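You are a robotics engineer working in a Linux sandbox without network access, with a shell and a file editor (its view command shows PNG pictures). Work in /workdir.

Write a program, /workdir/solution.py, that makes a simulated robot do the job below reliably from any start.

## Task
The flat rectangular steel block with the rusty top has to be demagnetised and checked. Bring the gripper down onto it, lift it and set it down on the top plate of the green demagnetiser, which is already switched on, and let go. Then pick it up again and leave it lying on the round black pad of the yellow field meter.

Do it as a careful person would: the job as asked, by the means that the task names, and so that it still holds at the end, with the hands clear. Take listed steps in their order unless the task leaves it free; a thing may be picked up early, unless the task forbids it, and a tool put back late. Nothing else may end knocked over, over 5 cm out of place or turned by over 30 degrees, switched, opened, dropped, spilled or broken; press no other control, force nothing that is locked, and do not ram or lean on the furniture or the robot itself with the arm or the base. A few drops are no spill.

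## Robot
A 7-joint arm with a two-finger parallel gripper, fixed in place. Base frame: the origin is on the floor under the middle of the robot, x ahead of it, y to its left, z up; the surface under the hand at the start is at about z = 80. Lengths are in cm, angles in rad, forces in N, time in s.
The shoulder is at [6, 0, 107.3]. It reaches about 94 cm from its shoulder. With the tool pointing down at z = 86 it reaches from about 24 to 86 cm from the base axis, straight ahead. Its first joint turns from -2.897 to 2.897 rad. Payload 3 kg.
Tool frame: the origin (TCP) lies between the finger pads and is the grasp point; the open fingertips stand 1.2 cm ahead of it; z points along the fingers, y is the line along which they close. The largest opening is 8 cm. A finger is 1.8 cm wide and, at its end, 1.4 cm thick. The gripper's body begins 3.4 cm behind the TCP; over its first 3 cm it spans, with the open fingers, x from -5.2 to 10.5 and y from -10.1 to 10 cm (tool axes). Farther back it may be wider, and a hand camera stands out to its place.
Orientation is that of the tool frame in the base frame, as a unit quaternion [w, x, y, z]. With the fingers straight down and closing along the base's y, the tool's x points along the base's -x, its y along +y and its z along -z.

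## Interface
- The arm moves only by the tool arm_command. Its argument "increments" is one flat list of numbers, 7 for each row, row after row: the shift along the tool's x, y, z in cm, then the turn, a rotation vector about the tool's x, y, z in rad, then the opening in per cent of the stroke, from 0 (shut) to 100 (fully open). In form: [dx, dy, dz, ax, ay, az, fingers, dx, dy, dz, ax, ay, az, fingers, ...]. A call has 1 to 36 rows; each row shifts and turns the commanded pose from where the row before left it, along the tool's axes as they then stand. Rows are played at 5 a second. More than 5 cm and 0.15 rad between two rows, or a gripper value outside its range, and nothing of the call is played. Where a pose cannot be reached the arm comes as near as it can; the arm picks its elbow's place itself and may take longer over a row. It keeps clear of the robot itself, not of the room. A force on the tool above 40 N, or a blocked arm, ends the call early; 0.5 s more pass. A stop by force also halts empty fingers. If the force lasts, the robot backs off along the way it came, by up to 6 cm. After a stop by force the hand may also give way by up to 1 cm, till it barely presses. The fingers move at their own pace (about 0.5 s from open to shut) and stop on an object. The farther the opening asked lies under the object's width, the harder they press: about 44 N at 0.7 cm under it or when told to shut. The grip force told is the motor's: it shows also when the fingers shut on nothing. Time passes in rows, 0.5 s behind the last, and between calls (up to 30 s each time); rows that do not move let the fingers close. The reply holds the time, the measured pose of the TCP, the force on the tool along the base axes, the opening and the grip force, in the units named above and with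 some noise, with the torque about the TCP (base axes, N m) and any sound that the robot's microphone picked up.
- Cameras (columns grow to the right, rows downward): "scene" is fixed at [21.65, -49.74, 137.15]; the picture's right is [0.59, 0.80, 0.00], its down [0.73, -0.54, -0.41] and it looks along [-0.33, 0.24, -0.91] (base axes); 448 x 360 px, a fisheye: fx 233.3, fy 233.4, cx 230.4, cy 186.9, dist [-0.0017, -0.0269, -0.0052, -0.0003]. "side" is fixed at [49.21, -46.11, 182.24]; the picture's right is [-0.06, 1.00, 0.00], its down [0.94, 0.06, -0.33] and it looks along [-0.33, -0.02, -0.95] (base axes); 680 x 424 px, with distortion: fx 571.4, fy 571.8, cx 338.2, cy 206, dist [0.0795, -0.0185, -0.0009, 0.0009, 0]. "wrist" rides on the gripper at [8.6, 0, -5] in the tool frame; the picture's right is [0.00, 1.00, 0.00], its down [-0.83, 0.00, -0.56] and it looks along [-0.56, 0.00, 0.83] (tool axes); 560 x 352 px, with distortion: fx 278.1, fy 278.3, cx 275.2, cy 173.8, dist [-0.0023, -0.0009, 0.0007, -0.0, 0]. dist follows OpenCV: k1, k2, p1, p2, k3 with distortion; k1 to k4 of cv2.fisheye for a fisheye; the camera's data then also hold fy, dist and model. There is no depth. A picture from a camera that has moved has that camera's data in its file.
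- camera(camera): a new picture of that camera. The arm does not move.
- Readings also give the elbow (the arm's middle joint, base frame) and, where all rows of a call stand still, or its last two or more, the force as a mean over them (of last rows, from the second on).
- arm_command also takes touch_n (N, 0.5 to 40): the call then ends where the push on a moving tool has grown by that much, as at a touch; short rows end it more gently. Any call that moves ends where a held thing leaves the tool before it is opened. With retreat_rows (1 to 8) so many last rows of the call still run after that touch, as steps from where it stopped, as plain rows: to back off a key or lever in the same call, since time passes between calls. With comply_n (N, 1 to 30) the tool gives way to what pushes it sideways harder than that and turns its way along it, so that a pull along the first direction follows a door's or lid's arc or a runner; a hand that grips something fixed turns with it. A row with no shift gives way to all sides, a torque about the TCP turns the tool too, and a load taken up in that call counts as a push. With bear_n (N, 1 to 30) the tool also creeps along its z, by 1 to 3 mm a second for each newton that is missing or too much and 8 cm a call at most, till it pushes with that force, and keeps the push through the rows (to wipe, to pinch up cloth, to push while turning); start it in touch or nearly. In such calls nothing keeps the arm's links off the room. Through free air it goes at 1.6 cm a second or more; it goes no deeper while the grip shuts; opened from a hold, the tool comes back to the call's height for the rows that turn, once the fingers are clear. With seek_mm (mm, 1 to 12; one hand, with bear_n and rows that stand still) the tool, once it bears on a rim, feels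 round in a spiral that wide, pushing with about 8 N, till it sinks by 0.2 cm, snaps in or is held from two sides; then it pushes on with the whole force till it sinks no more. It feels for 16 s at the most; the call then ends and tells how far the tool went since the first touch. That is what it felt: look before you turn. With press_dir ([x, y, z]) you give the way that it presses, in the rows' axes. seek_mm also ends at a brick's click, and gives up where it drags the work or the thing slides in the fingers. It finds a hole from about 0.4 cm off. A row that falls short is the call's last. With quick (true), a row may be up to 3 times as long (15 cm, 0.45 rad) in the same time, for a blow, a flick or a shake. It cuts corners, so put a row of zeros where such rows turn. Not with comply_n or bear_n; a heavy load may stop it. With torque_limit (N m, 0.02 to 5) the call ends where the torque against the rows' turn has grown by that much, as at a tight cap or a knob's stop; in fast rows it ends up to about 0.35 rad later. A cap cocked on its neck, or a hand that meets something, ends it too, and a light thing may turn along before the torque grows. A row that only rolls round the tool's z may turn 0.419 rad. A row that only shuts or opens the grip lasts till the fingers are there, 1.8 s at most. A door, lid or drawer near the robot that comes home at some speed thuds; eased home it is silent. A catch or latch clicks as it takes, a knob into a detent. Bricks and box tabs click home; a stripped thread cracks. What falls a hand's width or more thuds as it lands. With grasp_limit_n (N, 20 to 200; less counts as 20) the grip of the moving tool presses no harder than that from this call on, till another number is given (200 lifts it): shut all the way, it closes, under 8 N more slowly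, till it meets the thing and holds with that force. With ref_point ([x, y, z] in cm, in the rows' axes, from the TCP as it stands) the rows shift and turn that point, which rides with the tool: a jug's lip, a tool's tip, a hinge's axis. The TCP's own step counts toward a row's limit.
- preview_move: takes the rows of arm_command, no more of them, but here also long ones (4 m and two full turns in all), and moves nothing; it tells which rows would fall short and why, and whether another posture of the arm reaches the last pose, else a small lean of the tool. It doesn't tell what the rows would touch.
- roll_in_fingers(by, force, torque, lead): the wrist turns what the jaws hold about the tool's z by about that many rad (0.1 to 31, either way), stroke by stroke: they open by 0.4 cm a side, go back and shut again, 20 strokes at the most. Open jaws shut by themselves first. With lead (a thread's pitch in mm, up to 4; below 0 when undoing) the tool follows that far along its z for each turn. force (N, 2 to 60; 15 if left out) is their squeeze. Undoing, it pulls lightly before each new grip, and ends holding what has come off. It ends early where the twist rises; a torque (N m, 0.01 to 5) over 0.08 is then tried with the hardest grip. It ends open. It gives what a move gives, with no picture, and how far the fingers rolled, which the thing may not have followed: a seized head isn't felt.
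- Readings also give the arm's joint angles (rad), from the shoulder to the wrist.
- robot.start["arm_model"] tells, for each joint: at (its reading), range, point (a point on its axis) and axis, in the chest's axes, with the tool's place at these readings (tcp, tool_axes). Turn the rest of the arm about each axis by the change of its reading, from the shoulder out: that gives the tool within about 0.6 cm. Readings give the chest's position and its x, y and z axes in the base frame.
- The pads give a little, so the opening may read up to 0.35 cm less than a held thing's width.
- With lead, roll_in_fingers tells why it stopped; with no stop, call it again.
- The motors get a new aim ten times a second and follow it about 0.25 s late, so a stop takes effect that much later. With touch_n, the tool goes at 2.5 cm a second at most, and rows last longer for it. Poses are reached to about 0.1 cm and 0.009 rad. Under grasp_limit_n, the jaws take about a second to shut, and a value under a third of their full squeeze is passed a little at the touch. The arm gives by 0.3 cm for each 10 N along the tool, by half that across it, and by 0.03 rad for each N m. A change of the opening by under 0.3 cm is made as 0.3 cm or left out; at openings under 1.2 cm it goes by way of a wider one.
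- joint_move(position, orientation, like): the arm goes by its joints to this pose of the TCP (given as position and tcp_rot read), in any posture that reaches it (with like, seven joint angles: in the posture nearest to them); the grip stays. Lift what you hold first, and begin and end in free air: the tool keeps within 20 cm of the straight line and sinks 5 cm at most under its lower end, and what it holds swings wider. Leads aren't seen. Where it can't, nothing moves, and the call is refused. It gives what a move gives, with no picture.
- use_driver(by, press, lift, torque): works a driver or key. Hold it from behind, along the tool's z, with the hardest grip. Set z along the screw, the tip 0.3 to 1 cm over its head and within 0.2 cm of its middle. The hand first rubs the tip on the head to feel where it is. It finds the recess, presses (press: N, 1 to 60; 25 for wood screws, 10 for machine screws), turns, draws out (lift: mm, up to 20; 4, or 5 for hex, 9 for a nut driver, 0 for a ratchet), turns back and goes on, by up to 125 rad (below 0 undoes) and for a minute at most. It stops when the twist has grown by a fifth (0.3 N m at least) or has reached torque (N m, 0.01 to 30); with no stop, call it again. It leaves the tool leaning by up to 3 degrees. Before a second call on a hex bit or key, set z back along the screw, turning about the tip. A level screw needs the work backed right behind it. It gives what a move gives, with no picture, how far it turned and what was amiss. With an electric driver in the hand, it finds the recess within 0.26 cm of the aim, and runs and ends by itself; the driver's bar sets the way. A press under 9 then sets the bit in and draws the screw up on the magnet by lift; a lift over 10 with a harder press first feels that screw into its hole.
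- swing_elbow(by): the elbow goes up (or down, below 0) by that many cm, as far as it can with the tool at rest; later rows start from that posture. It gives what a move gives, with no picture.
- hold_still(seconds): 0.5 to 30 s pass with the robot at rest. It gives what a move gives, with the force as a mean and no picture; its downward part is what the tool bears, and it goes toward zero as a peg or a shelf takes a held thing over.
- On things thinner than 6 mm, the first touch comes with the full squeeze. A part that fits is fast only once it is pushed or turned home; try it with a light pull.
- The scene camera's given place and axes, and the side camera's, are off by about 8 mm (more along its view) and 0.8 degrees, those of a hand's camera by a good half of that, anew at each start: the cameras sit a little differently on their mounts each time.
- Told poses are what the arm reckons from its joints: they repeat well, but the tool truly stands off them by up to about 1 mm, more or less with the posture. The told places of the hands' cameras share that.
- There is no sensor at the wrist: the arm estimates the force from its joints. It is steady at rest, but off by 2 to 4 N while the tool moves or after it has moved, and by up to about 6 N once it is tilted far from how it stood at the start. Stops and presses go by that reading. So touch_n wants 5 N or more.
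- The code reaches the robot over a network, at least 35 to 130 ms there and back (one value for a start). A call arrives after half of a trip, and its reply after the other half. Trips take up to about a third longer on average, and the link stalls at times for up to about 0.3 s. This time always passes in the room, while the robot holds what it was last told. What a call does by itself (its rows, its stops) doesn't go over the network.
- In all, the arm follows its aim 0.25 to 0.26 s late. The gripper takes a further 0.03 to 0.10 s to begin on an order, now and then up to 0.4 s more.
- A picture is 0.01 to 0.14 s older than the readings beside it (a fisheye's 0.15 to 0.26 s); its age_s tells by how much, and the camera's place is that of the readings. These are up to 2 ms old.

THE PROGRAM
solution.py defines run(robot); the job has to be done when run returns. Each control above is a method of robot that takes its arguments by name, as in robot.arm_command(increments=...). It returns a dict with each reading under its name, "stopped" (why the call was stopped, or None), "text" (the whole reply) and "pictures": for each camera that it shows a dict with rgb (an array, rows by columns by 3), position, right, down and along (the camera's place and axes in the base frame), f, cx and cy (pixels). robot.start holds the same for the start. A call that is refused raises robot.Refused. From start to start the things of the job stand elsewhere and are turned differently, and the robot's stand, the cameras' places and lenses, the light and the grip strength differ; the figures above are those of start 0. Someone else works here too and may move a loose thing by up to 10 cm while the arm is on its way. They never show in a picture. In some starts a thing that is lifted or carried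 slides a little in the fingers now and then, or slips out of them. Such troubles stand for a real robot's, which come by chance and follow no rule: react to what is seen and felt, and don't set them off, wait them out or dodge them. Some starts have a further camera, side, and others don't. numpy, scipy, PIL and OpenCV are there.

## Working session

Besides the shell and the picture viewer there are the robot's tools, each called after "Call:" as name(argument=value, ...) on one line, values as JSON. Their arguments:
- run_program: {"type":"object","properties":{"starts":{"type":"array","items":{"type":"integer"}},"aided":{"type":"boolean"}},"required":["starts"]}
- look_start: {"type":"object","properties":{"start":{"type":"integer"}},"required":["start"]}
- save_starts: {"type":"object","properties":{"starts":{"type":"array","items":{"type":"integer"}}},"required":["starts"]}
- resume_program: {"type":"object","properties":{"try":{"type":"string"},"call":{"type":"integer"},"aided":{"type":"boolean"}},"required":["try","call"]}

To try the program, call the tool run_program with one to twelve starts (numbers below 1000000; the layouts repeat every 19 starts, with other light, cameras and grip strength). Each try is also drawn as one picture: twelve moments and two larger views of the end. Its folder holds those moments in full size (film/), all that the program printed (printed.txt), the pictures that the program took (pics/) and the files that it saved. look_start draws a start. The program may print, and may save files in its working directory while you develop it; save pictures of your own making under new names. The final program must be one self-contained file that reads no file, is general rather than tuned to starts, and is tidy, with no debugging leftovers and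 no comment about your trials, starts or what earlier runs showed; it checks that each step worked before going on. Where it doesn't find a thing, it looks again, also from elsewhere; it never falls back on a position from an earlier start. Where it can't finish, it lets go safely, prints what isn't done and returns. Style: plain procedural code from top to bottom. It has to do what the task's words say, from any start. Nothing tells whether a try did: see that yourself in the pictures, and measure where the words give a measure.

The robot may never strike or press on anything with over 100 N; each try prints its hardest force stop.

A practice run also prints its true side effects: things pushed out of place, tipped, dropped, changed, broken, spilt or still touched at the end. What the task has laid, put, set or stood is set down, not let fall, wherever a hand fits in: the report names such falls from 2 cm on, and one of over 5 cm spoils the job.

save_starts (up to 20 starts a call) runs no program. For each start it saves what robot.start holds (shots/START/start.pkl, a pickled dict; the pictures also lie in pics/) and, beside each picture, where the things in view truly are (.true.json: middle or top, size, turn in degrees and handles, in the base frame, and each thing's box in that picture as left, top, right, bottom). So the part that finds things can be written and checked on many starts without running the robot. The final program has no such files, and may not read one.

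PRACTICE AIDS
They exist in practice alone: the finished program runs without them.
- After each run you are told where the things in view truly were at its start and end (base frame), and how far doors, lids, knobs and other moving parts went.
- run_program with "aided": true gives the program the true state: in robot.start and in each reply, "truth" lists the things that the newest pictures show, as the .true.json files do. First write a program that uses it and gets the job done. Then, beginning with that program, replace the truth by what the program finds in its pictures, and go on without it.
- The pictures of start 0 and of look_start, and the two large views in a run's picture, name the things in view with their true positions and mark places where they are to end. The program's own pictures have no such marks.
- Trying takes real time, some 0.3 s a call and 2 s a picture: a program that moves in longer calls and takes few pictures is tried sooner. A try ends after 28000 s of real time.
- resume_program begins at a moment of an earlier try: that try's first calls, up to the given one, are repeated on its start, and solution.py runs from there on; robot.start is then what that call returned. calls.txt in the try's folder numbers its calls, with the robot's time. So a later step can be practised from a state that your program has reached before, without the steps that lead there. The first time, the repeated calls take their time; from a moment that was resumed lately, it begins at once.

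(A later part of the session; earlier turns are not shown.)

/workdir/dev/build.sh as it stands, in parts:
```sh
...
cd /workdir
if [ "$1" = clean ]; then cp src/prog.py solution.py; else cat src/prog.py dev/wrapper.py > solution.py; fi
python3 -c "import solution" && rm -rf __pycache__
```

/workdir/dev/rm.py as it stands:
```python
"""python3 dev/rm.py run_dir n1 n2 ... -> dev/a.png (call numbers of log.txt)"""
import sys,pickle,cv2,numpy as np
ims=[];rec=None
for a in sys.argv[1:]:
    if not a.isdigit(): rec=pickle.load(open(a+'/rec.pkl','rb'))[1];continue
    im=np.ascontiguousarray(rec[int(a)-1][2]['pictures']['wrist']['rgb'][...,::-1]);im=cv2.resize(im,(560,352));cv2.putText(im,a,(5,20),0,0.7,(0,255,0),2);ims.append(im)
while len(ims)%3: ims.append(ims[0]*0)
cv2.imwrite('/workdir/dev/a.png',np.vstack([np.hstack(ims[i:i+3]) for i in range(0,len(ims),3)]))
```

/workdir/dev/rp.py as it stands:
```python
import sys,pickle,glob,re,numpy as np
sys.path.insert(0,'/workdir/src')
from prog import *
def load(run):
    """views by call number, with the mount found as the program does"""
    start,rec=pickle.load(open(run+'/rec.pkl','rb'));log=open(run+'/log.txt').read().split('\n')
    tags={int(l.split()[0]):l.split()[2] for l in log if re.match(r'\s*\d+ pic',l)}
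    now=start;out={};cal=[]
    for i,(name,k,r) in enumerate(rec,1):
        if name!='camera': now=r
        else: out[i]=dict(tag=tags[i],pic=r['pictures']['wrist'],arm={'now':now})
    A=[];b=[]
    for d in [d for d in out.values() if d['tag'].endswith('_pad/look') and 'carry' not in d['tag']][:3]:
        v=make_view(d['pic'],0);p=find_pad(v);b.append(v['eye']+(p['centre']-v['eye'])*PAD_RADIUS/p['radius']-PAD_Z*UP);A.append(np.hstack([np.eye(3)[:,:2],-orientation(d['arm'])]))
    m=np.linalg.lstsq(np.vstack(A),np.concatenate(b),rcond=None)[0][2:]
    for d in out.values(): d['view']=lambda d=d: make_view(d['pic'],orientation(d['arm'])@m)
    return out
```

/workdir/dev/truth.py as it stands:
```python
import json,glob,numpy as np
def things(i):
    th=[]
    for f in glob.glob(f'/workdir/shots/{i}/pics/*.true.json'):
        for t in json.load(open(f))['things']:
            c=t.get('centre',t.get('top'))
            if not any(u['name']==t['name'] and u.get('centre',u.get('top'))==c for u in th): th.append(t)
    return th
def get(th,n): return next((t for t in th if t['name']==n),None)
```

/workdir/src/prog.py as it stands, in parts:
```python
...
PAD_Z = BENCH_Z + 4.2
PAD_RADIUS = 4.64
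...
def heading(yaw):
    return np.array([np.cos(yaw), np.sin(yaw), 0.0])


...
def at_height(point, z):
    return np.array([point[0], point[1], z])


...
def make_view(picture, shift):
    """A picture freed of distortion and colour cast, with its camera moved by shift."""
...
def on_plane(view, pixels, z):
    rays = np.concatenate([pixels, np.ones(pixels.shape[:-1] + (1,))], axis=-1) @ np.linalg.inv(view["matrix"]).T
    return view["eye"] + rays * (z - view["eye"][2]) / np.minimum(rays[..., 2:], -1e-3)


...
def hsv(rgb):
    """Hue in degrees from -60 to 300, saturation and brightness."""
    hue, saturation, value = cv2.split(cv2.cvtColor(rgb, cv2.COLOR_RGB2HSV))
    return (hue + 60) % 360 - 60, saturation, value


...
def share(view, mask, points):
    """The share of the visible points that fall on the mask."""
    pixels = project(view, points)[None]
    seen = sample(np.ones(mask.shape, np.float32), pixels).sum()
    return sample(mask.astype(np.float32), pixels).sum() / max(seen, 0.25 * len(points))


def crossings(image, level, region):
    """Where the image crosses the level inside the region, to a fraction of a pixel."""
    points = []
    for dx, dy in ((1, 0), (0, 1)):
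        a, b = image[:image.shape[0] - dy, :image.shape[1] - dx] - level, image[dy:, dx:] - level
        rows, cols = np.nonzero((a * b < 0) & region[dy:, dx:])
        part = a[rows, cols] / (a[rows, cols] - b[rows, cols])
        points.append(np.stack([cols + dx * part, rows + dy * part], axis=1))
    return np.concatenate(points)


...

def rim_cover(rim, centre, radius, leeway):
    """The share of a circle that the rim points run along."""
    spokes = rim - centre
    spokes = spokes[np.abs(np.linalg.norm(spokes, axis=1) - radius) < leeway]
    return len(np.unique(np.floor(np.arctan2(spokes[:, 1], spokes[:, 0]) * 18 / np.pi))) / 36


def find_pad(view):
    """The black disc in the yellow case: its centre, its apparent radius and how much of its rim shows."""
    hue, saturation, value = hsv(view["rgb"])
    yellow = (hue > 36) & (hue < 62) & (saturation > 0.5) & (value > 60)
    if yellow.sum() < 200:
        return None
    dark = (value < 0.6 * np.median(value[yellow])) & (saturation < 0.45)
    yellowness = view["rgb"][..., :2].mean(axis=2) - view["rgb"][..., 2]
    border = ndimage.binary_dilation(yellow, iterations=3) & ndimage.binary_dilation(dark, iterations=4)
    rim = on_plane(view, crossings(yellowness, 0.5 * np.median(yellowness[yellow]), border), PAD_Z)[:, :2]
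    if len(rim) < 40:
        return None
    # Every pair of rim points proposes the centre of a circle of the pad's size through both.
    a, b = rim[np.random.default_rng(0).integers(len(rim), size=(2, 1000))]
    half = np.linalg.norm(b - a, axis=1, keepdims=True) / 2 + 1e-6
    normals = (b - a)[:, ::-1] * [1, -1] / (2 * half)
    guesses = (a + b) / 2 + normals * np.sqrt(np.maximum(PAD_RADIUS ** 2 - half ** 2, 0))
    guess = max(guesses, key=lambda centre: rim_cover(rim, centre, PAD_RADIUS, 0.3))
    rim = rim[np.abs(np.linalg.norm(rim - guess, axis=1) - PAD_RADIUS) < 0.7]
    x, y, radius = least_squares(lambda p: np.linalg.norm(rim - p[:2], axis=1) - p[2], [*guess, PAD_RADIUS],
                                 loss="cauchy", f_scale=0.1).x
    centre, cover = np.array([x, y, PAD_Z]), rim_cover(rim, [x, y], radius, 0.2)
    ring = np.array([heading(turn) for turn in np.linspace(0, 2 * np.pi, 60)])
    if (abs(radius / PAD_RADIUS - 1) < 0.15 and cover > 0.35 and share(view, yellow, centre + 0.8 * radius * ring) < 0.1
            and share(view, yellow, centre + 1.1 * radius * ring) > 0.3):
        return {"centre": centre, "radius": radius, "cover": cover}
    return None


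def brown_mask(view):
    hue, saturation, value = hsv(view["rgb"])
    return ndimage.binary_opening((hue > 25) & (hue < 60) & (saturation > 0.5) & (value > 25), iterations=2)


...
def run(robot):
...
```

View /workdir/dev/a.png

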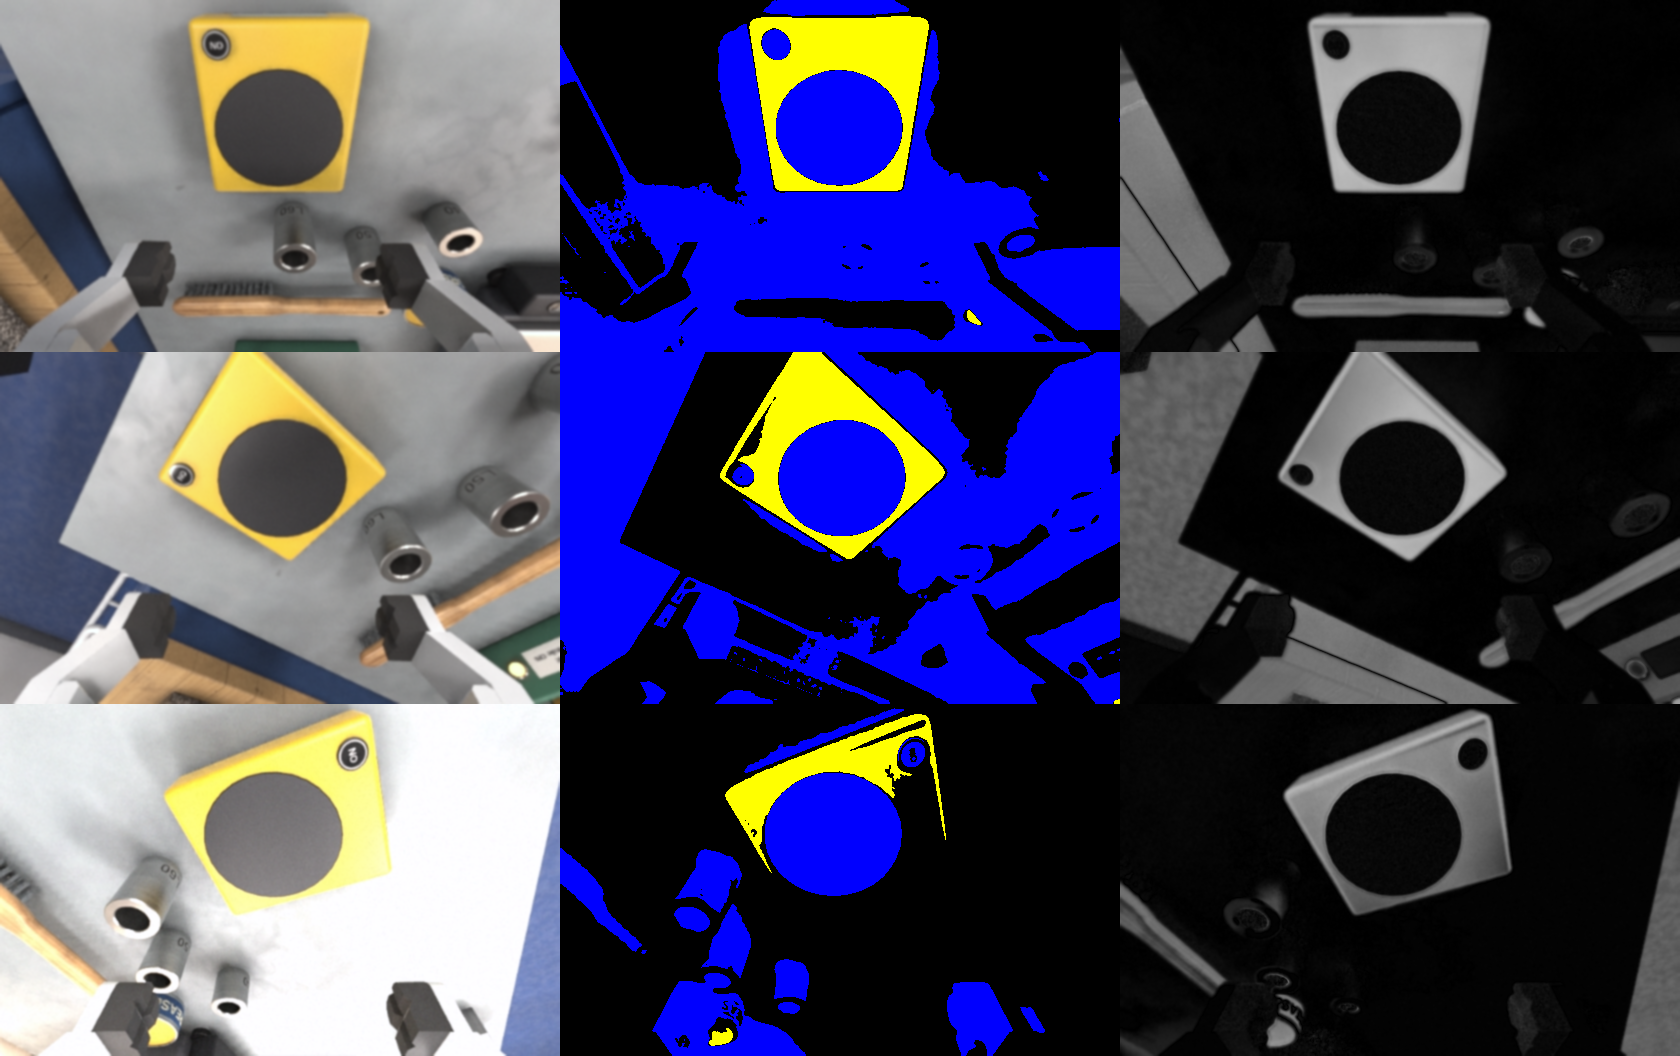

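```bash
cd /workdir; cat > dev/dbg_pad2.py <<'E'
import sys;sys.path.insert(0,'/workdir/src')
import pickle
from prog import *
rec=pickle.load(open('runs/009_start31/rec.pkl','rb'))[1]
for n in (7,9,15):
    view=make_view(rec[n-1][2]['pictures']['wrist'],0)
    hue, saturation, value = hsv(view["rgb"])
    yellow = (hue > 36) & (hue < 62) & (saturation > 0.5) & (value > 60)
    dark = (value < 0.6 * np.median(value[yellow])) & (saturation < 0.45)
    yellowness = view["rgb"][..., :2].mean(axis=2) - view["rgb"][..., 2]
    border = ndimage.binary_dilation(yellow, iterations=3) & ndimage.binary_dilation(dark, iterations=4)
    rim = on_plane(view, crossings(yellowness, 0.5 * np.median(yellowness[yellow]), border), PAD_Z)[:, :2]
    p=find_pad(view);print(p)
    d=rim-p['centre'][:2];r=np.linalg.norm(d,axis=1);a=np.arctan2(d[:,1],d[:,0])
    k=np.abs(r-p['radius'])<0.4
    print(' '.join('%.2f'%np.median(r[k&(np.floor(a*9/np.pi)==i)]) if (k&(np.floor(a*9/np.pi)==i)).any() else '-' for i in range(-9,9)))
E
python3 dev/dbg_pad2.py; cat dev/data.py; ls dev
```

```text
{'centre': array([ 4.09562218e+01, -1.55343975e-02,  8.42000000e+01]), 'radius': np.float64(4.383900156479069), 'cover': 0.8888888888888888}
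4.39 4.39 4.40 4.39 4.38 4.36 4.36 4.37 4.37 4.38 4.39 4.38 4.36 4.37 4.37 4.37 4.37 4.38
{'centre': array([41.46849615,  0.12759595, 84.2       ]), 'radius': np.float64(4.660720405326673), 'cover': 0.6388888888888888}
4.58 4.46 4.33 4.86 4.67 4.87 - 5.00 4.73 4.75 4.30 4.38 4.51 4.63 4.69 4.73 4.71 4.66
{'centre': array([ 4.09597724e+01, -2.31582433e-02,  8.42000000e+01]), 'radius': np.float64(4.386683873610838), 'cover': 1.0}
4.39 4.39 4.40 4.39 4.38 4.36 4.35 4.37 4.38 4.39 4.41 4.39 4.37 4.37 4.38 4.38 4.38 4.38
import pickle,glob,numpy as np,sys,json
sys.path.insert(0,'/workdir/dev')
from scipy.spatial.transform import Rotation
from truth import things,get
def runs():
    for f in sorted(glob.glob('/workdir/runs/*/data.pkl')):
        D=pickle.load(open(f,'rb'))
        for d in D:
            q=d['tcp_rot'];d['R']=Rotation.from_quat([q[1],q[2],q[3],q[0]]).as_matrix()
        yield f.split('/')[-2],D
def shots():
    for f in sorted(glob.glob('/workdir/shots/*/start.pkl'),key=lambda s:int(s.split('/')[-2])):
        i=int(f.split('/')[-2]);s=pickle.load(open(f,'rb'))
        seen={t['name']:t for t in json.load(open(f'/workdir/shots/{i}/pics/000_wrist.true.json'))['things']}
        yield i,s['pictures']['wrist'],{t['name']:t for t in things(i)},seen
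a.png
build.sh
cal.pkl
collect.py
data.py
dbg_pad.py
dbg_pad2.py
m0.png
m1.png
m2.png
m3.png
m4.png
m5.png
mont.py
pm.py
probe1.py
prog_v1.py
rm.py
rp.py
sum.sh
t_all.py
t_blk.py
t_held.py
t_held2.py
t_held3.py
t_pad.py
t_pad2.py
t_plate.py
t_rad.py
t_size.py
truth.py
v1.py
vision.py
wrapper.py
```

```bash
cd /workdir; cat > dev/t_expo.py <<'E'
import pickle,glob,numpy as np
for r in sorted(glob.glob('runs/00[5-9]*/rec.pkl')):
    st,rec=pickle.load(open(r,'rb'))
    P=[x[2]['pictures']['wrist']['rgb'] for x in rec if x[0]=='camera']
    print(r[5:-8],' '.join('%d/%d'%(p.mean(),100*(p.min(axis=2)>248).mean()) for p in P[:14]))
E
python3 dev/t_expo.py; python3 dev/rm.py runs/009_start132 2 4 6 8 11 13
```

```text
007_start114 109/0 98/0 106/0 111/0 112/0 102/0 107/0 122/0 123/0 117/0 96/0 85/0 86/0 94/0
007_start120 112/0 112/0 100/0 117/0 124/0 101/0 121/0 118/0 107/0 117/0 119/0 118/0 112/0 92/0
007_start126 114/0 112/0 102/0 119/0 130/0 110/0 119/0 119/0 129/0 140/0 90/0 92/0 93/0 108/0
007_start127 89/0 83/0 97/0 73/0 79/0 88/0 82/0 76/0 78/0 87/0 96/0 104/0 94/0 104/0
008_start115 95/0 85/0 109/0 67/0 92/0 94/0 76/0 98/0 90/0 90/0 93/0 106/0 109/0 103/0
008_start116 87/0 90/0 92/0 102/0 93/0 83/0 95/0 93/0 105/0 93/0 108/0 95/0 95/0 89/0
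008_start117 120/0 136/0 117/0 141/0 148/0 114/0 122/0 122/0 147/0 141/0 123/0 106/0 98/0 119/0
008_start118 105/0 85/0 95/0 90/0 96/0 116/0 92/0 102/0 101/0 106/0 106/0 118/0 110/0 95/0
008_start119 133/0 126/0 126/0 101/0 107/0 109/0 115/0 122/0 96/0 106/0 120/0 100/0 136/0 136/0
008_start121 134/0 119/0 123/0 90/0 104/0 112/0 104/0 86/0 103/0 112/0 118/0 130/0 105/0 88/0
008_start122 106/0 81/0 100/0 98/0 100/0 86/0 104/0 113/0 108/0 118/0 119/0 86/0 80/0 78/0
008_start123 112/0 105/0 117/0 100/0 104/0 108/0 111/0 92/0 110/0 118/0 118/0 132/0 132/0 92/0
009_start124 122/0 119/0 108/0 111/0 126/0 119/0 121/0 108/0 137/0 131/0 106/0 128/0 127/0 101/0
009_start125 121/0 110/0 107/0 125/0 89/0 135/0 129/0 91/0 95/0 90/0 106/0 98/0 93/0 94/0
009_start127 89/0 91/0 69/0 76/0 86/0 77/0 96/0 99/0 71/0 62/0 65/0 78/0 76/0 63/0
009_start128 125/0 101/0 105/0 127/0 90/0 142/0 145/0 141/0 148/0 113/0 100/0 104/1 98/0 108/0
009_start129 125/0 105/0 117/0 104/0 113/0 113/0 98/0 119/0 119/0 78/0 90/0 94/0 98/0 96/0
009_start130 116/0 116/0 107/0 121/0 102/0 120/0 124/0 85/0 112/0 96/0 109/0 99/0 104/0 85/0
009_start131 82/0 84/0 86/0 80/0 90/0 65/0 102/0 98/0 56/0 69/0 60/0 66/0 76/0 65/0
009_start132 180/7 154/1 200/24 185/11 196/19 188/11 206/33 199/19 196/20 180/7 209/37 201/22 193/14 187/10
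009_start133 116/0 120/0 108/0 114/0 115/0 93/0 113/0 111/0 105/0 91/0 79/0 91/0 96/0 85/0
009_start31 130/0 128/0 128/0 131/0 131/0 120/0 124/0 146/0 128/0 116/0 132/0
```

View /workdir/dev/a.png

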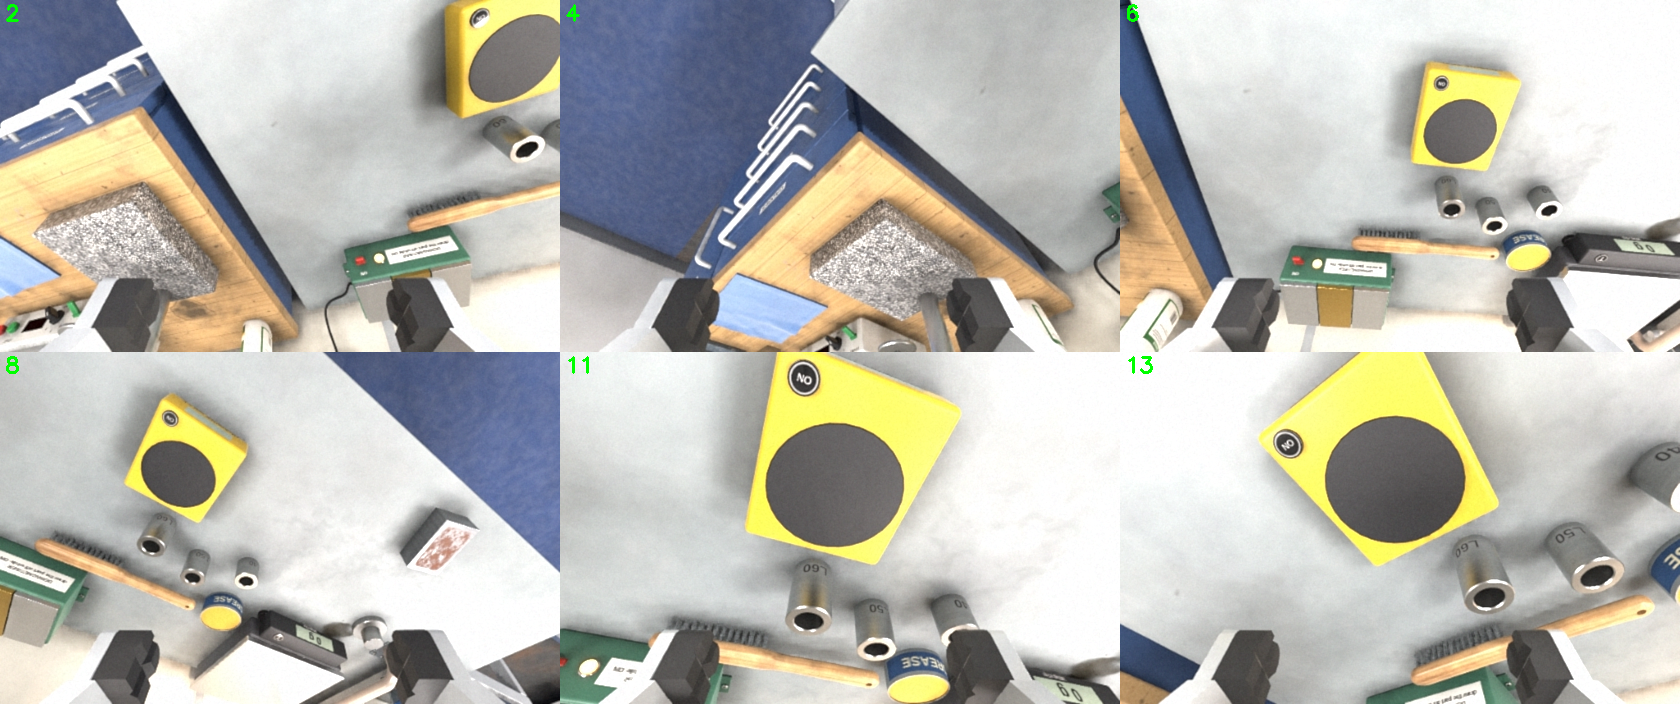

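```bash
cd /workdir; cat > dev/t_expo2.py <<'E'
import pickle,glob,numpy as np,cv2
ims=[]
for r in sorted(glob.glob('runs/00[5-9]*/rec.pkl')):
    st,rec=pickle.load(open(r,'rb'))
    p=st['pictures']['wrist']['rgb']
    print(r[5:-8],st['position'],'%d/%d'%(p.mean(),100*(p.min(axis=2)>248).mean()),list(st['pictures']))
    im=cv2.resize(np.ascontiguousarray(p[...,::-1]),(280,176));cv2.putText(im,r[14:-8],(5,20),0,0.7,(0,255,0),2);ims.append(im)
while len(ims)%6: ims.append(ims[0]*0)
cv2.imwrite('/workdir/dev/a.png',np.vstack([np.hstack(ims[i:i+6]) for i in range(0,len(ims),6)]))
E
python3 dev/t_expo2.py
```

```text
007_start114 [30.63, -42.44, 107.26] 122/0 ['scene', 'wrist', 'side']
007_start120 [52.91, -1.13, 113.87] 125/3 ['scene', 'wrist', 'side']
007_start126 [40.52, 32.82, 116.13] 127/0 ['scene', 'wrist', 'side']
007_start127 [16.7, 45.94, 112.38] 95/0 ['scene', 'wrist', 'side']
008_start115 [29.24, 38.74, 117.41] 97/0 ['scene', 'wrist', 'side']
008_start116 [37.37, -28.1, 107.49] 91/0 ['scene', 'wrist', 'side']
008_start117 [36.14, 32.35, 107.07] 135/0 ['scene', 'wrist', 'side']
008_start118 [40.29, 8.04, 107.86] 125/0 ['scene', 'wrist', 'side']
008_start119 [44.94, 26.44, 110.08] 142/0 ['scene', 'wrist', 'side']
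008_start121 [37.91, 30.29, 108.5] 135/0 ['scene', 'wrist', 'side']
008_start122 [38.12, 17.4, 117.31] 122/0 ['scene', 'wrist', 'side']
008_start123 [38.01, 37.02, 113.86] 116/0 ['scene', 'wrist', 'side']
009_start124 [38.31, 10.12, 109.6] 127/0 ['scene', 'wrist', 'side']
009_start125 [52.56, 7.66, 110.29] 116/0 ['scene', 'wrist', 'side']
009_start127 [16.7, 45.94, 112.38] 95/0 ['scene', 'wrist', 'side']
009_start128 [45.11, 7.14, 116.1] 128/0 ['scene', 'wrist', 'side']
009_start129 [44.36, 32.62, 112.63] 123/0 ['scene', 'wrist', 'side']
009_start130 [41.65, 12.66, 107.03] 121/0 ['scene', 'wrist', 'side']
009_start131 [51.43, 3.71, 115.04] 86/0 ['scene', 'wrist', 'side']
009_start132 [39.18, -12.94, 107.47] 169/1 ['scene', 'wrist', 'side']
009_start133 [37.67, -24.39, 111.65] 103/0 ['scene', 'wrist', 'side']
009_start31 [39.11, -7.24, 111.78] 141/0 ['scene', 'wrist', 'side']
```

View /workdir/dev/a.png

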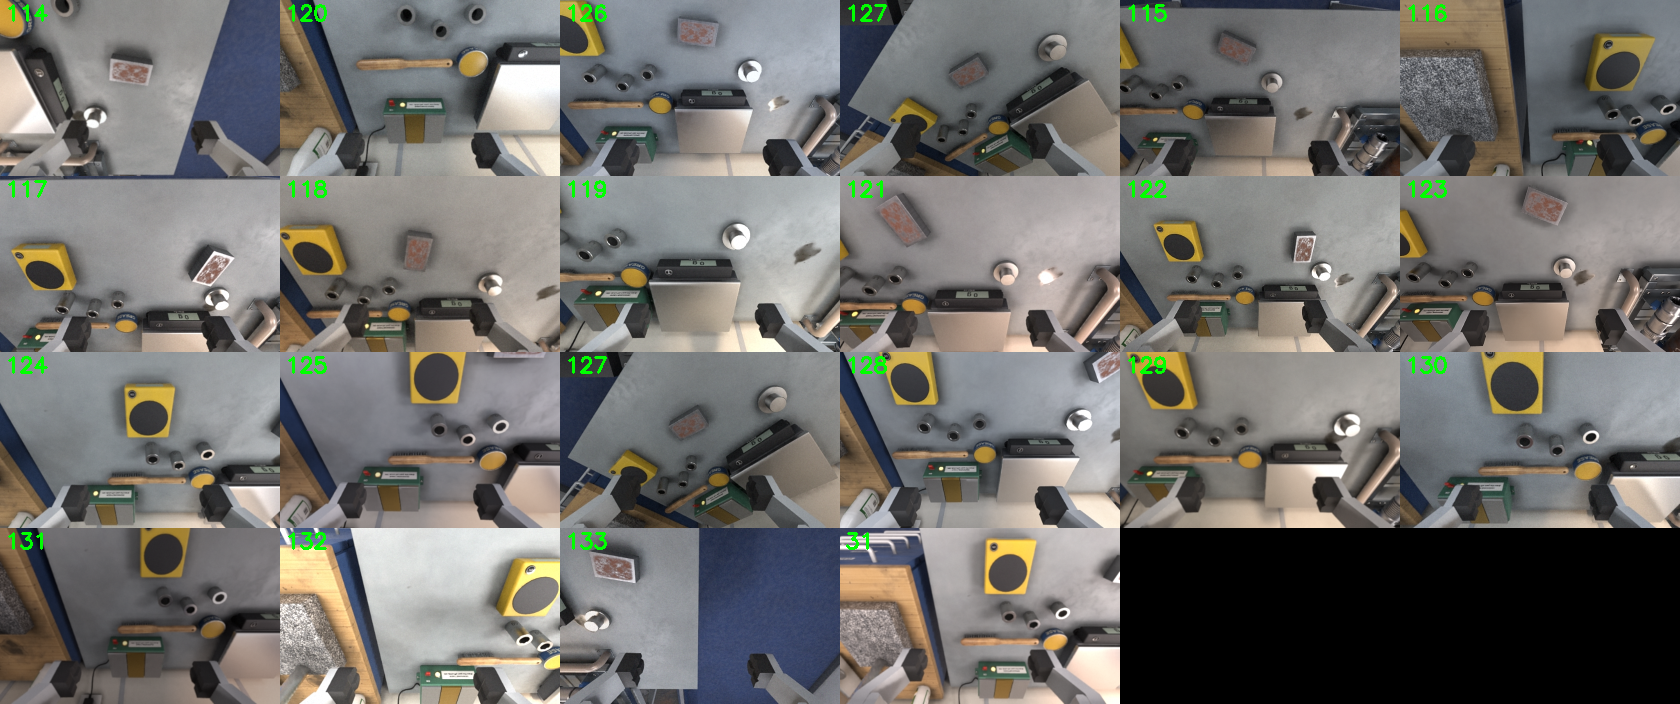

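```bash
cd /workdir; cp src/prog.py dev/prog_v2.py; python3 - <<'E'
s=open('src/prog.py').read()
a=s.index('def find_pad(view):');b=s.index('def brown_mask')
new='''def find_pad(view):
    """The black disc in the yellow case: its centre, its apparent radius and how much of its rim shows."""
    hue, saturation, value = hsv(view["rgb"])
    yellow = (hue > 36) & (hue < 68) & (saturation > 0.25) & (value > 40)
    dark = (value < 0.75 * ndimage.maximum_filter(value * yellow, 13)) & (saturation < 0.45)
    yellowness = view["rgb"][..., :2].mean(axis=2) - view["rgb"][..., 2]
    border = ndimage.binary_dilation(yellow, iterations=3) & ndimage.binary_dilation(dark, iterations=4)
    rim = on_plane(view, crossings(2 * yellowness - ndimage.maximum_filter(yellowness, 9), border), PAD_Z)[:, :2]
    if len(rim) < 40:
        return None
    # Pairs of rim points propose circles of about the pad's size through both.
    random = np.random.default_rng(0)
    a, b = rim[random.integers(len(rim), size=(2, 20000))]
    radii = PAD_RADIUS * random.uniform(0.88, 1.12, size=(len(a), 1))
    half = np.linalg.norm(b - a, axis=1, keepdims=True) / 2 + 1e-6
    normals = (b - a)[:, ::-1] * [1, -1] / (2 * half)
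    circles = np.hstack([(a + b) / 2 + normals * np.sqrt(np.maximum(radii ** 2 - half ** 2, 0)), radii])
    circles = circles[((half > 0.3 * radii) & (half < radii))[:, 0]][:2000]
    if len(circles) == 0:
        return None
    circle = max(circles, key=lambda circle: rim_cover(rim, circle))
    rim = rim[np.abs(off_circle(circle, rim)) < 0.5]
    circle = least_squares(off_circle, circle, args=(rim,), loss="cauchy", f_scale=0.1).x
    centre, radius, cover = at_height(circle, PAD_Z), circle[2], rim_cover(rim, circle)
    ring = np.array([heading(turn) for turn in np.linspace(0, 2 * np.pi, 60)])
    if (abs(radius / PAD_RADIUS - 1) < 0.15 and cover > 0.35 and share(view, yellow, centre + 0.8 * radius * ring) < 0.1
            and share(view, yellow, centre + 1.1 * radius * ring) > 0.3):
        return {"centre": centre, "radius": radius, "cover": cover}
    return None


'''
s=s[:a]+new+s[b:]
a=s.index('def rim_cover');b=s.index('def find_pad')
s=s[:a]+'''def off_circle(circle, points):
    return np.linalg.norm(points - circle[:2], axis=1) - circle[2]


def rim_cover(rim, circle):
    """The share of a circle (x, y, radius) that the rim points run along."""
    spokes = rim[np.abs(off_circle(circle, rim)) < 0.15] - circle[:2]
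    return len(np.unique(np.floor(np.arctan2(spokes[:, 1], spokes[:, 0]) * 18 / np.pi))) / 36


'''+s[b:]
s=s.replace('''def crossings(image, level, region):
    """Where the image crosses the level inside the region, to a fraction of a pixel."""''','''def crossings(image, region):
    """Where the image crosses zero inside the region, to a fraction of a pixel."""''')
s=s.replace("a, b = image[:image.shape[0] - dy, :image.shape[1] - dx] - level, image[dy:, dx:] - level","a, b = image[:image.shape[0] - dy, :image.shape[1] - dx], image[dy:, dx:]")
open('src/prog.py','w').write(s)
E
cat > dev/t_stress.py <<'E'
"""finders on recorded pictures under simulated exposure: python3 dev/t_stress.py pad|plate|block"""
import sys;sys.path.insert(0,'/workdir/dev')
from rp import *
import time
from multiprocessing import Pool
what=sys.argv[1];pat=sys.argv[2] if len(sys.argv)>2 else '00[7-9]_*'
def gain(pic,g):
    q=dict(pic);q['rgb']=np.clip(pic['rgb']*g+np.random.default_rng(0).normal(0,2.0 if g<1 else 0,pic['rgb'].shape),0,255).astype(np.uint8);return q
def one(run):
    out=[];L=load(run)
    st,rec=pickle.load(open(run+'/rec.pkl','rb'))
    cal=[d for d in L.values() if d['tag']=='measure_pad/look'][:3]
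    mean=np.mean([d['pic']['rgb'].mean() for d in cal])
    for i,d in L.items():
        t=d['tag']
        if what=='pad' and not (t in('measure_pad/look','carry_to_pad/look','look') or t=='search/look'): continue
        if what=='plate' and not t in('measure_plate/look','search/look'): continue
        if what=='block' and not (t.endswith('spot_block/look') or t=='search/look'): continue
        shift=d['view']()['eye']-np.array(d['pic']['position'])
        f={'pad':find_pad,'plate':find_plate,'block':find_block}[what]
        R=[]
        for g in (1.0,50/mean,200/mean,240/mean):
            t0=time.time();p=f(make_view(gain(d['pic'],g) if g!=1 else d['pic'],shift));R.append(p)
        ref=R[0] or next((r for r in R if r),None)
        if not ref: continue
        s=' '.join('   --    ' if r is None else '%.2f/%.2f'%(np.linalg.norm(r['centre']-ref['centre']),r.get('cover',r.get('shown',0))) for r in R)
        if what=='pad': s+='  r '+' '.join('%.2f'%r['radius'] for r in R if r)
        out.append('%s %3d %-28s %s %s'%(run[-8:],i,t[-28:],s,ref['centre'].round(1).tolist()))
    return out
if __name__=='__main__':
    with Pool(2) as P:
        for o in P.imap(one,sorted(glob.glob('/workdir/runs/'+pat))): print('\n'.join(o),flush=True)
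E
export OMP_NUM_THREADS=1 OPENBLAS_NUM_THREADS=1; time python3 dev/t_stress.py pad > dev/o_pad.txt; wc -l dev/o_pad.txt; grep -- "start31\|start132\|start127" dev/o_pad.txt
```

```text
131 dev/o_pad.txt
start127  22 search/look                  0.00/1.00    --        --        --      r 4.62 [47.2, 23.4, 84.2]
start127  55 carry_to_pad/look            0.00/0.58    --        --        --      r 4.64 [47.3, 23.4, 84.2]
start127  57 carry_to_pad/look            0.00/0.64    --        --        --      r 4.63 [47.3, 23.5, 84.2]
start127  61 carry_to_pad/look            0.00/0.42    --        --        --      r 4.66 [47.3, 23.4, 84.2]
start127  89 carry_to_pad/look            0.00/0.61    --        --        --      r 4.63 [47.3, 23.5, 84.2]
start127  91 carry_to_pad/look            0.00/0.56    --        --        --      r 4.63 [47.3, 23.5, 84.2]
start127  95 carry_to_pad/look            0.00/0.42    --        --        --      r 4.65 [47.3, 23.4, 84.2]
start127 123 carry_to_pad/look            0.00/0.56    --        --        --      r 4.64 [47.3, 23.5, 84.2]
start127 125 carry_to_pad/look            0.00/0.56    --        --        --      r 4.64 [47.2, 23.5, 84.2]
start127 129 carry_to_pad/look            0.00/0.42    --        --        --      r 4.66 [47.3, 23.4, 84.2]
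start127 157 carry_to_pad/look            0.00/0.61    --        --        --      r 4.63 [47.3, 23.5, 84.2]
start127 159 carry_to_pad/look            0.00/0.56    --        --        --      r 4.63 [47.3, 23.5, 84.2]
start127 163 carry_to_pad/look            0.00/0.42    --        --        --      r 4.66 [47.3, 23.4, 84.2]
start127 191 carry_to_pad/look            0.00/0.56    --        --        --      r 4.63 [47.3, 23.4, 84.2]
start127 193 carry_to_pad/look            0.00/0.56    --        --        --      r 4.64 [47.3, 23.4, 84.2]
start127 197 carry_to_pad/look            0.00/0.42    --        --        --      r 4.65 [47.3, 23.4, 84.2]
start127 225 carry_to_pad/look            0.00/0.56    --        --        --      r 4.63 [47.3, 23.4, 84.2]
start127 227 carry_to_pad/look            0.00/0.56    --        --        --      r 4.63 [47.3, 23.5, 84.2]
start127 231 carry_to_pad/look            0.00/0.42    --        --        --      r 4.64 [47.3, 23.4, 84.2]
start127 259 carry_to_pad/look            0.00/0.56    --        --        --      r 4.64 [47.3, 23.5, 84.2]
start127 261 carry_to_pad/look            0.00/0.56    --        --        --      r 4.64 [47.3, 23.5, 84.2]
start127 265 carry_to_pad/look            0.00/0.42    --        --        --      r 4.65 [47.3, 23.4, 84.2]
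start127 293 carry_to_pad/look            0.00/0.61    --        --        --      r 4.64 [47.2, 23.5, 84.2]
start127 295 carry_to_pad/look            0.00/0.61    --        --        --      r 4.63 [47.3, 23.4, 84.2]
start127 299 carry_to_pad/look            0.00/0.42    --        --        --      r 4.65 [47.3, 23.4, 84.2]
start127   4 search/look                  0.00/1.00 0.00/1.00 0.00/1.00 0.01/1.00  r 4.61 4.61 4.51 4.45 [47.1, 23.4, 84.2]
start127   7 measure_pad/look             0.00/1.00 0.00/1.00 0.02/1.00 0.02/1.00  r 4.64 4.64 4.61 4.58 [47.3, 23.4, 84.2]
start127   9 measure_pad/look             0.00/1.00 0.00/1.00 0.03/1.00 0.03/1.00  r 4.64 4.65 4.59 4.57 [47.3, 23.4, 84.2]
start127  11 measure_pad/look             0.00/1.00 0.00/1.00 0.01/1.00 0.02/1.00  r 4.64 4.64 4.58 4.55 [47.3, 23.4, 84.2]
start127  39 carry_to_pad/look            0.00/0.56 0.01/0.56 0.03/0.56 0.02/0.50  r 4.64 4.64 4.60 4.60 [47.3, 23.4, 84.2]
start127  46 look                         0.00/0.69 0.00/0.69 0.04/0.64 0.15/0.36  r 4.70 4.70 4.62 4.56 [47.5, 23.3, 84.2]
start132   2 search/look                  0.00/0.89 0.00/0.89 0.00/0.89 0.02/0.89  r 4.62 4.62 4.61 4.54 [44.7, 13.3, 84.2]
start132   6 search/look                  0.00/1.00 0.00/1.00 0.00/1.00 0.02/1.00  r 4.57 4.58 4.57 4.50 [44.7, 13.2, 84.2]
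start132   8 search/look                  0.00/1.00 0.00/1.00 0.00/1.00 0.01/1.00  r 4.59 4.60 4.59 4.53 [44.7, 13.1, 84.2]
start132  11 measure_pad/look             0.00/1.00 0.00/1.00 0.00/1.00 0.01/1.00  r 4.63 4.64 4.63 4.60 [44.9, 13.3, 84.2]
start132  13 measure_pad/look             0.00/1.00 0.00/1.00 0.00/1.00 0.01/1.00  r 4.65 4.66 4.65 4.62 [45.0, 13.3, 84.2]
start132  15 measure_pad/look             0.00/1.00 0.00/1.00 0.00/1.00 0.01/0.92  r 4.63 4.64 4.63 4.59 [44.9, 13.3, 84.2]
start132  21 measure_pad/look             0.00/1.00 0.00/1.00 0.00/1.00 0.01/1.00  r 4.64 4.65 4.64 4.60 [45.0, 13.3, 84.2]
start132  23 measure_pad/look             0.00/1.00 0.00/1.00 0.00/1.00 0.01/1.00  r 4.65 4.65 4.65 4.62 [45.0, 13.3, 84.2]
start132  25 measure_pad/look             0.00/1.00 0.00/1.00 0.00/1.00 0.01/0.86  r 4.63 4.63 4.63 4.59 [44.9, 13.3, 84.2]
start132  31 measure_pad/look             0.00/1.00 0.00/1.00 0.00/1.00 0.01/1.00  r 4.64 4.64 4.63 4.60 [44.9, 13.3, 84.2]
start132  33 measure_pad/look             0.00/1.00 0.00/1.00 0.00/1.00 0.01/1.00  r 4.65 4.66 4.65 4.62 [45.0, 13.3, 84.2]
start132  35 measure_pad/look             0.00/1.00 0.00/1.00 0.00/1.00 0.02/1.00  r 4.64 4.64 4.64 4.60 [45.0, 13.3, 84.2]
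_start31   2 search/look                  0.00/1.00 0.00/1.00 0.01/1.00 0.00/1.00  r 4.62 4.62 4.53 4.46 [41.5, -0.1, 84.2]
_start31   4 search/look                  0.00/1.00 0.00/1.00 0.01/1.00 0.01/1.00  r 4.60 4.60 4.52 4.46 [41.3, -0.1, 84.2]
_start31   7 measure_pad/look             0.00/1.00 0.00/1.00 0.01/1.00 0.00/1.00  r 4.64 4.64 4.59 4.55 [41.5, -0.1, 84.2]
_start31   9 measure_pad/look             0.00/1.00 0.00/1.00 0.03/1.00 0.03/1.00  r 4.64 4.64 4.57 4.53 [41.5, -0.1, 84.2]
_start31  15 measure_pad/look             0.00/1.00 0.00/1.00 0.01/1.00 0.01/1.00  r 4.64 4.64 4.60 4.57 [41.5, -0.1, 84.2]
_start31  17 measure_pad/look             0.00/1.00 0.00/1.00 0.03/1.00 0.04/1.00  r 4.64 4.64 4.58 4.54 [41.5, -0.1, 84.2]
_start31  23 measure_pad/look             0.00/1.00 0.00/1.00 0.01/1.00 0.00/1.00  r 4.63 4.63 4.58 4.55 [41.6, -0.1, 84.2]
_start31  25 measure_pad/look             0.00/1.00 0.00/1.00 0.02/1.00 0.03/1.00  r 4.64 4.64 4.59 4.55 [41.5, -0.1, 84.2]
numpy/_core/fromnumeric.py:3860: RuntimeWarning: Mean of empty slice.
  return _methods._mean(a, axis=axis, dtype=dtype,
numpy/_core/_methods.py:144: RuntimeWarning: invalid value encountered in scalar divide
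  ret = ret.dtype.type(ret / rcount)
numpy/_core/fromnumeric.py:3860: RuntimeWarning: Mean of empty slice.
  return _methods._mean(a, axis=axis, dtype=dtype,
numpy/_core/_methods.py:144: RuntimeWarning: invalid value encountered in scalar divide
  ret = ret.dtype.type(ret / rcount)
/workdir/dev/t_stress.py:8: RuntimeWarning: invalid value encountered in cast
  q=dict(pic);q['rgb']=np.clip(pic['rgb']*g+np.random.default_rng(0).normal(0,2.0 if g<1 else 0,pic['rgb'].shape),0,255).astype(np.uint8);return q
/workdir/dev/t_stress.py:8: RuntimeWarning: invalid value encountered in cast
  q=dict(pic);q['rgb']=np.clip(pic['rgb']*g+np.random.default_rng(0).normal(0,2.0 if g<1 else 0,pic['rgb'].shape),0,255).astype(np.uint8);return q

real	0m49.420s
user	1m30.179s
sys	0m1.958s
```

```bash
cd /workdir; export OMP_NUM_THREADS=1 OPENBLAS_NUM_THREADS=1; grep -v "start31\|start132\|start127" dev/o_pad.txt | grep -v "measure_pad.*0.00/1.00 0.0./1.00 0.0./1.00 0.0./1.00" | grep -v "search/look  *0.00/1.00 0.0./1.00 0.0./1.00 0.0./1.00" | grep -v "start114\|start120\|start126"; python3 dev/t_stress.py plate '00[89]_*' 2>/dev/null
```

```text
start115  26 search/look                  0.00/0.83    --        --        --      r 4.65 [34.7, -4.9, 84.2]
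start115  28 search/look                  0.00/0.56    --        --        --      r 4.64 [34.5, -4.7, 84.2]
start115  66 carry_to_pad/look            0.00/0.61    --        --        --      r 4.64 [34.7, -4.9, 84.2]
start116  18 search/look                  0.00/1.00    --        --        --      r 4.65 [44.2, -10.1, 84.2]
start116  46 carry_to_pad/look            0.00/0.56    --        --        --      r 4.62 [44.0, -10.1, 84.2]
start117  18 search/look                  0.00/1.00    --        --        --      r 4.62 [50.0, 7.9, 84.2]
start117  46 carry_to_pad/look            0.00/0.72    --        --        --      r 4.63 [50.0, 8.0, 84.2]
start118  20 search/look                  0.00/1.00    --        --        --      r 4.59 [49.9, -18.1, 84.2]
start118  71 carry_to_pad/look            0.00/0.72    --        --        --      r 4.64 [50.0, -18.1, 84.2]
start119  24 search/look                  0.00/1.00    --        --        --      r 4.63 [39.9, -12.8, 84.2]
start119  26 search/look                  0.00/1.00    --        --        --      r 4.64 [39.9, -12.7, 84.2]
start119  28 search/look                  0.00/1.00    --        --        --      r 4.64 [39.9, -12.8, 84.2]
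start119  63 carry_to_pad/look            0.00/0.56    --        --        --      r 4.65 [40.0, -12.8, 84.2]
start121  22 search/look                  0.00/1.00    --        --        --      r 4.63 [43.1, -10.0, 84.2]
start121  50 carry_to_pad/look            0.00/0.56    --        --        --      r 4.64 [43.2, -9.9, 84.2]
start122  18 search/look                  0.00/1.00    --        --        --      r 4.64 [50.0, -6.9, 84.2]
start122  20 search/look                  0.00/1.00    --        --        --      r 4.65 [50.0, -6.7, 84.2]
start122  48 carry_to_pad/look            0.00/0.67    --        --        --      r 4.63 [50.0, -6.9, 84.2]
start123  22 search/look                  0.00/1.00    --        --        --      r 4.65 [45.1, -3.6, 84.2]
start123  24 search/look                  0.00/1.00    --        --        --      r 4.66 [45.3, -3.4, 84.2]
start123  52 carry_to_pad/look            0.00/0.61    --        --        --      r 4.63 [45.1, -3.5, 84.2]
start124  70 carry_to_pad/look            0.00/0.56 0.00/0.56 0.03/0.56 0.04/0.56  r 4.68 4.67 4.64 4.61 [45.1, 12.2, 84.2]
start124  77 look                         0.00/0.58 0.00/0.53 0.05/0.53    --      r 5.07 5.07 5.02 [45.5, 12.1, 84.2]
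start125  37 carry_to_pad/look            0.00/0.67 0.00/0.67 0.03/0.67 0.05/0.67  r 4.67 4.67 4.63 4.60 [50.1, 11.1, 84.2]
start125  44 look                         0.00/0.67 0.04/0.56 0.02/0.64 0.06/0.56  r 4.71 4.72 4.64 4.59 [50.1, 10.9, 84.2]
start128  42 carry_to_pad/look            0.00/0.56 0.00/0.56 0.02/0.56 0.02/0.56  r 4.64 4.64 4.61 4.59 [45.0, -9.5, 84.2]
start128  49 look                         0.00/0.64 0.04/0.69 0.05/0.64 0.07/0.53  r 4.67 4.69 4.64 4.60 [45.0, -9.7, 84.2]
start129  41 carry_to_pad/look            0.00/0.53 0.00/0.53 0.02/0.53 0.03/0.53  r 4.69 4.69 4.65 4.62 [45.0, 10.5, 84.2]
start129  48 look                         0.00/0.56 0.02/0.58 0.11/0.56 0.07/0.53  r 4.68 4.68 4.65 4.59 [45.0, 10.3, 84.2]
start130  37 carry_to_pad/look            0.00/0.58 0.00/0.58 0.01/0.58 0.02/0.58  r 4.63 4.64 4.63 4.61 [39.9, 8.4, 84.2]
start130  44 look                         0.00/0.67 0.00/0.61 0.02/0.64 0.04/0.64  r 4.69 4.69 4.67 4.63 [39.9, 8.2, 84.2]
start131  49 carry_to_pad/look            0.00/0.50 0.03/0.50 0.01/0.50 0.03/0.56  r 4.64 4.66 4.62 4.59 [50.1, 10.0, 84.2]
start131  97 carry_to_pad/look            0.00/0.56 0.01/0.56 0.01/0.56 0.02/0.56  r 4.66 4.67 4.65 4.63 [50.1, 10.0, 84.2]
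start131 104 look                         0.00/0.61 0.01/0.56 0.05/0.64 0.07/0.61  r 4.68 4.68 4.65 4.61 [50.1, 9.8, 84.2]
start133  39 carry_to_pad/look            0.00/0.67 0.00/0.67 0.03/0.67 0.04/0.61  r 4.64 4.64 4.62 4.59 [6.9, -45.1, 84.2]
start133  46 look                         0.00/0.58 0.05/0.50 0.04/0.56 0.47/0.58  r 5.02 5.02 4.97 4.62 [6.9, -45.5, 84.2]
start115  26 search/look                  0.00/0.00    --        --        --     [82.2, -2.4, 88.5]
start116  18 search/look                  0.00/0.00    --        --        --     [78.0, -7.1, 88.5]
start117  18 search/look                  0.00/0.00    --        --        --     [87.0, -1.9, 88.5]

start119  26 search/look                  0.00/0.00    --        --        --     [76.7, -2.0, 88.5]
start121  22 search/look                  0.00/0.00    --        --        --     [76.9, -6.7, 88.5]
start122  18 search/look                  0.00/0.00    --        --        --     [87.1, -6.9, 88.5]
start123  22 search/look                  0.00/0.00    --        --        --     [82.4, -6.7, 88.5]
start123  24 search/look                  0.00/0.00    --        --        --     [82.7, -6.8, 88.5]
start124   8 search/look                  0.00/0.00 0.06/0.00 0.06/0.00 0.05/0.00 [81.4, -1.8, 88.5]
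start124  17 measure_plate/look           0.00/0.00 0.02/0.00 0.01/0.00 0.01/0.00 [82.2, -1.9, 88.5]
start125   2 search/look                  0.00/0.00 0.02/0.00 0.01/0.00 0.02/0.00 [86.2, -2.0, 88.5]
start125  11 measure_plate/look           0.00/0.00 0.01/0.00 0.00/0.00 0.01/0.00 [87.2, -2.1, 88.5]
start127   2 search/look                  0.00/0.00 0.09/0.00 0.00/0.00 0.04/0.00 [66.1, 56.2, 88.5]
start127   4 search/look                  0.00/0.00 0.03/0.00 0.00/0.00 0.10/0.00 [66.2, 56.5, 88.5]
start127  13 measure_plate/look           0.00/0.00 0.03/0.00 0.05/0.00 0.02/0.00 [66.6, 56.8, 88.5]
start128   2 search/look                  0.00/0.00 0.03/0.00 0.03/0.00 0.04/0.00 [82.3, -2.5, 88.5]
start128  11 measure_plate/look           0.00/0.00 0.02/0.00 0.09/0.00 0.09/0.00 [82.3, -2.0, 88.5]
start129   6 search/look                  0.00/0.00 0.00/0.00 0.02/0.00 0.08/0.00 [81.3, -2.1, 88.5]
start129  15 measure_plate/look           0.00/0.00 0.11/0.00 0.14/0.00 0.14/0.00 [82.1, -2.0, 88.5]
start130   2 search/look                  0.00/0.00 0.03/0.00 0.01/0.00 0.06/0.00 [77.2, -7.3, 88.5]
start130  11 measure_plate/look           0.00/0.00 0.01/0.00 0.02/0.00 0.01/0.00 [77.1, -7.0, 88.5]
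start131   2 search/look                  0.00/0.00 0.11/0.00 0.19/0.00 0.00/0.00 [86.6, 3.1, 88.5]
start131   4 search/look                  0.00/0.00 0.02/0.00 0.02/0.00 0.02/0.00 [86.2, 3.2, 88.5]
start131  13 measure_plate/look           0.00/0.00 0.03/0.00 0.03/0.00 0.03/0.00 [87.3, 3.1, 88.5]
start132   6 search/look                  0.00/0.00 0.07/0.00 0.01/0.00 0.10/0.00 [81.1, -2.0, 88.5]
start133   4 search/look                  0.00/0.00 0.08/0.00 0.12/0.00 0.00/0.00 [-2.3, -81.6, 88.5]
start133  13 measure_plate/look           0.00/0.00 0.09/0.00 0.02/0.00 0.03/0.00 [-2.0, -82.4, 88.5]
_start31   2 search/look                  0.00/0.00 0.11/0.00 0.01/0.00 0.04/0.00 [86.9, 2.6, 88.5]
_start31   4 search/look                  0.00/0.00 0.05/0.00 0.02/0.00 0.03/0.00 [86.3, 2.7, 88.5]
```

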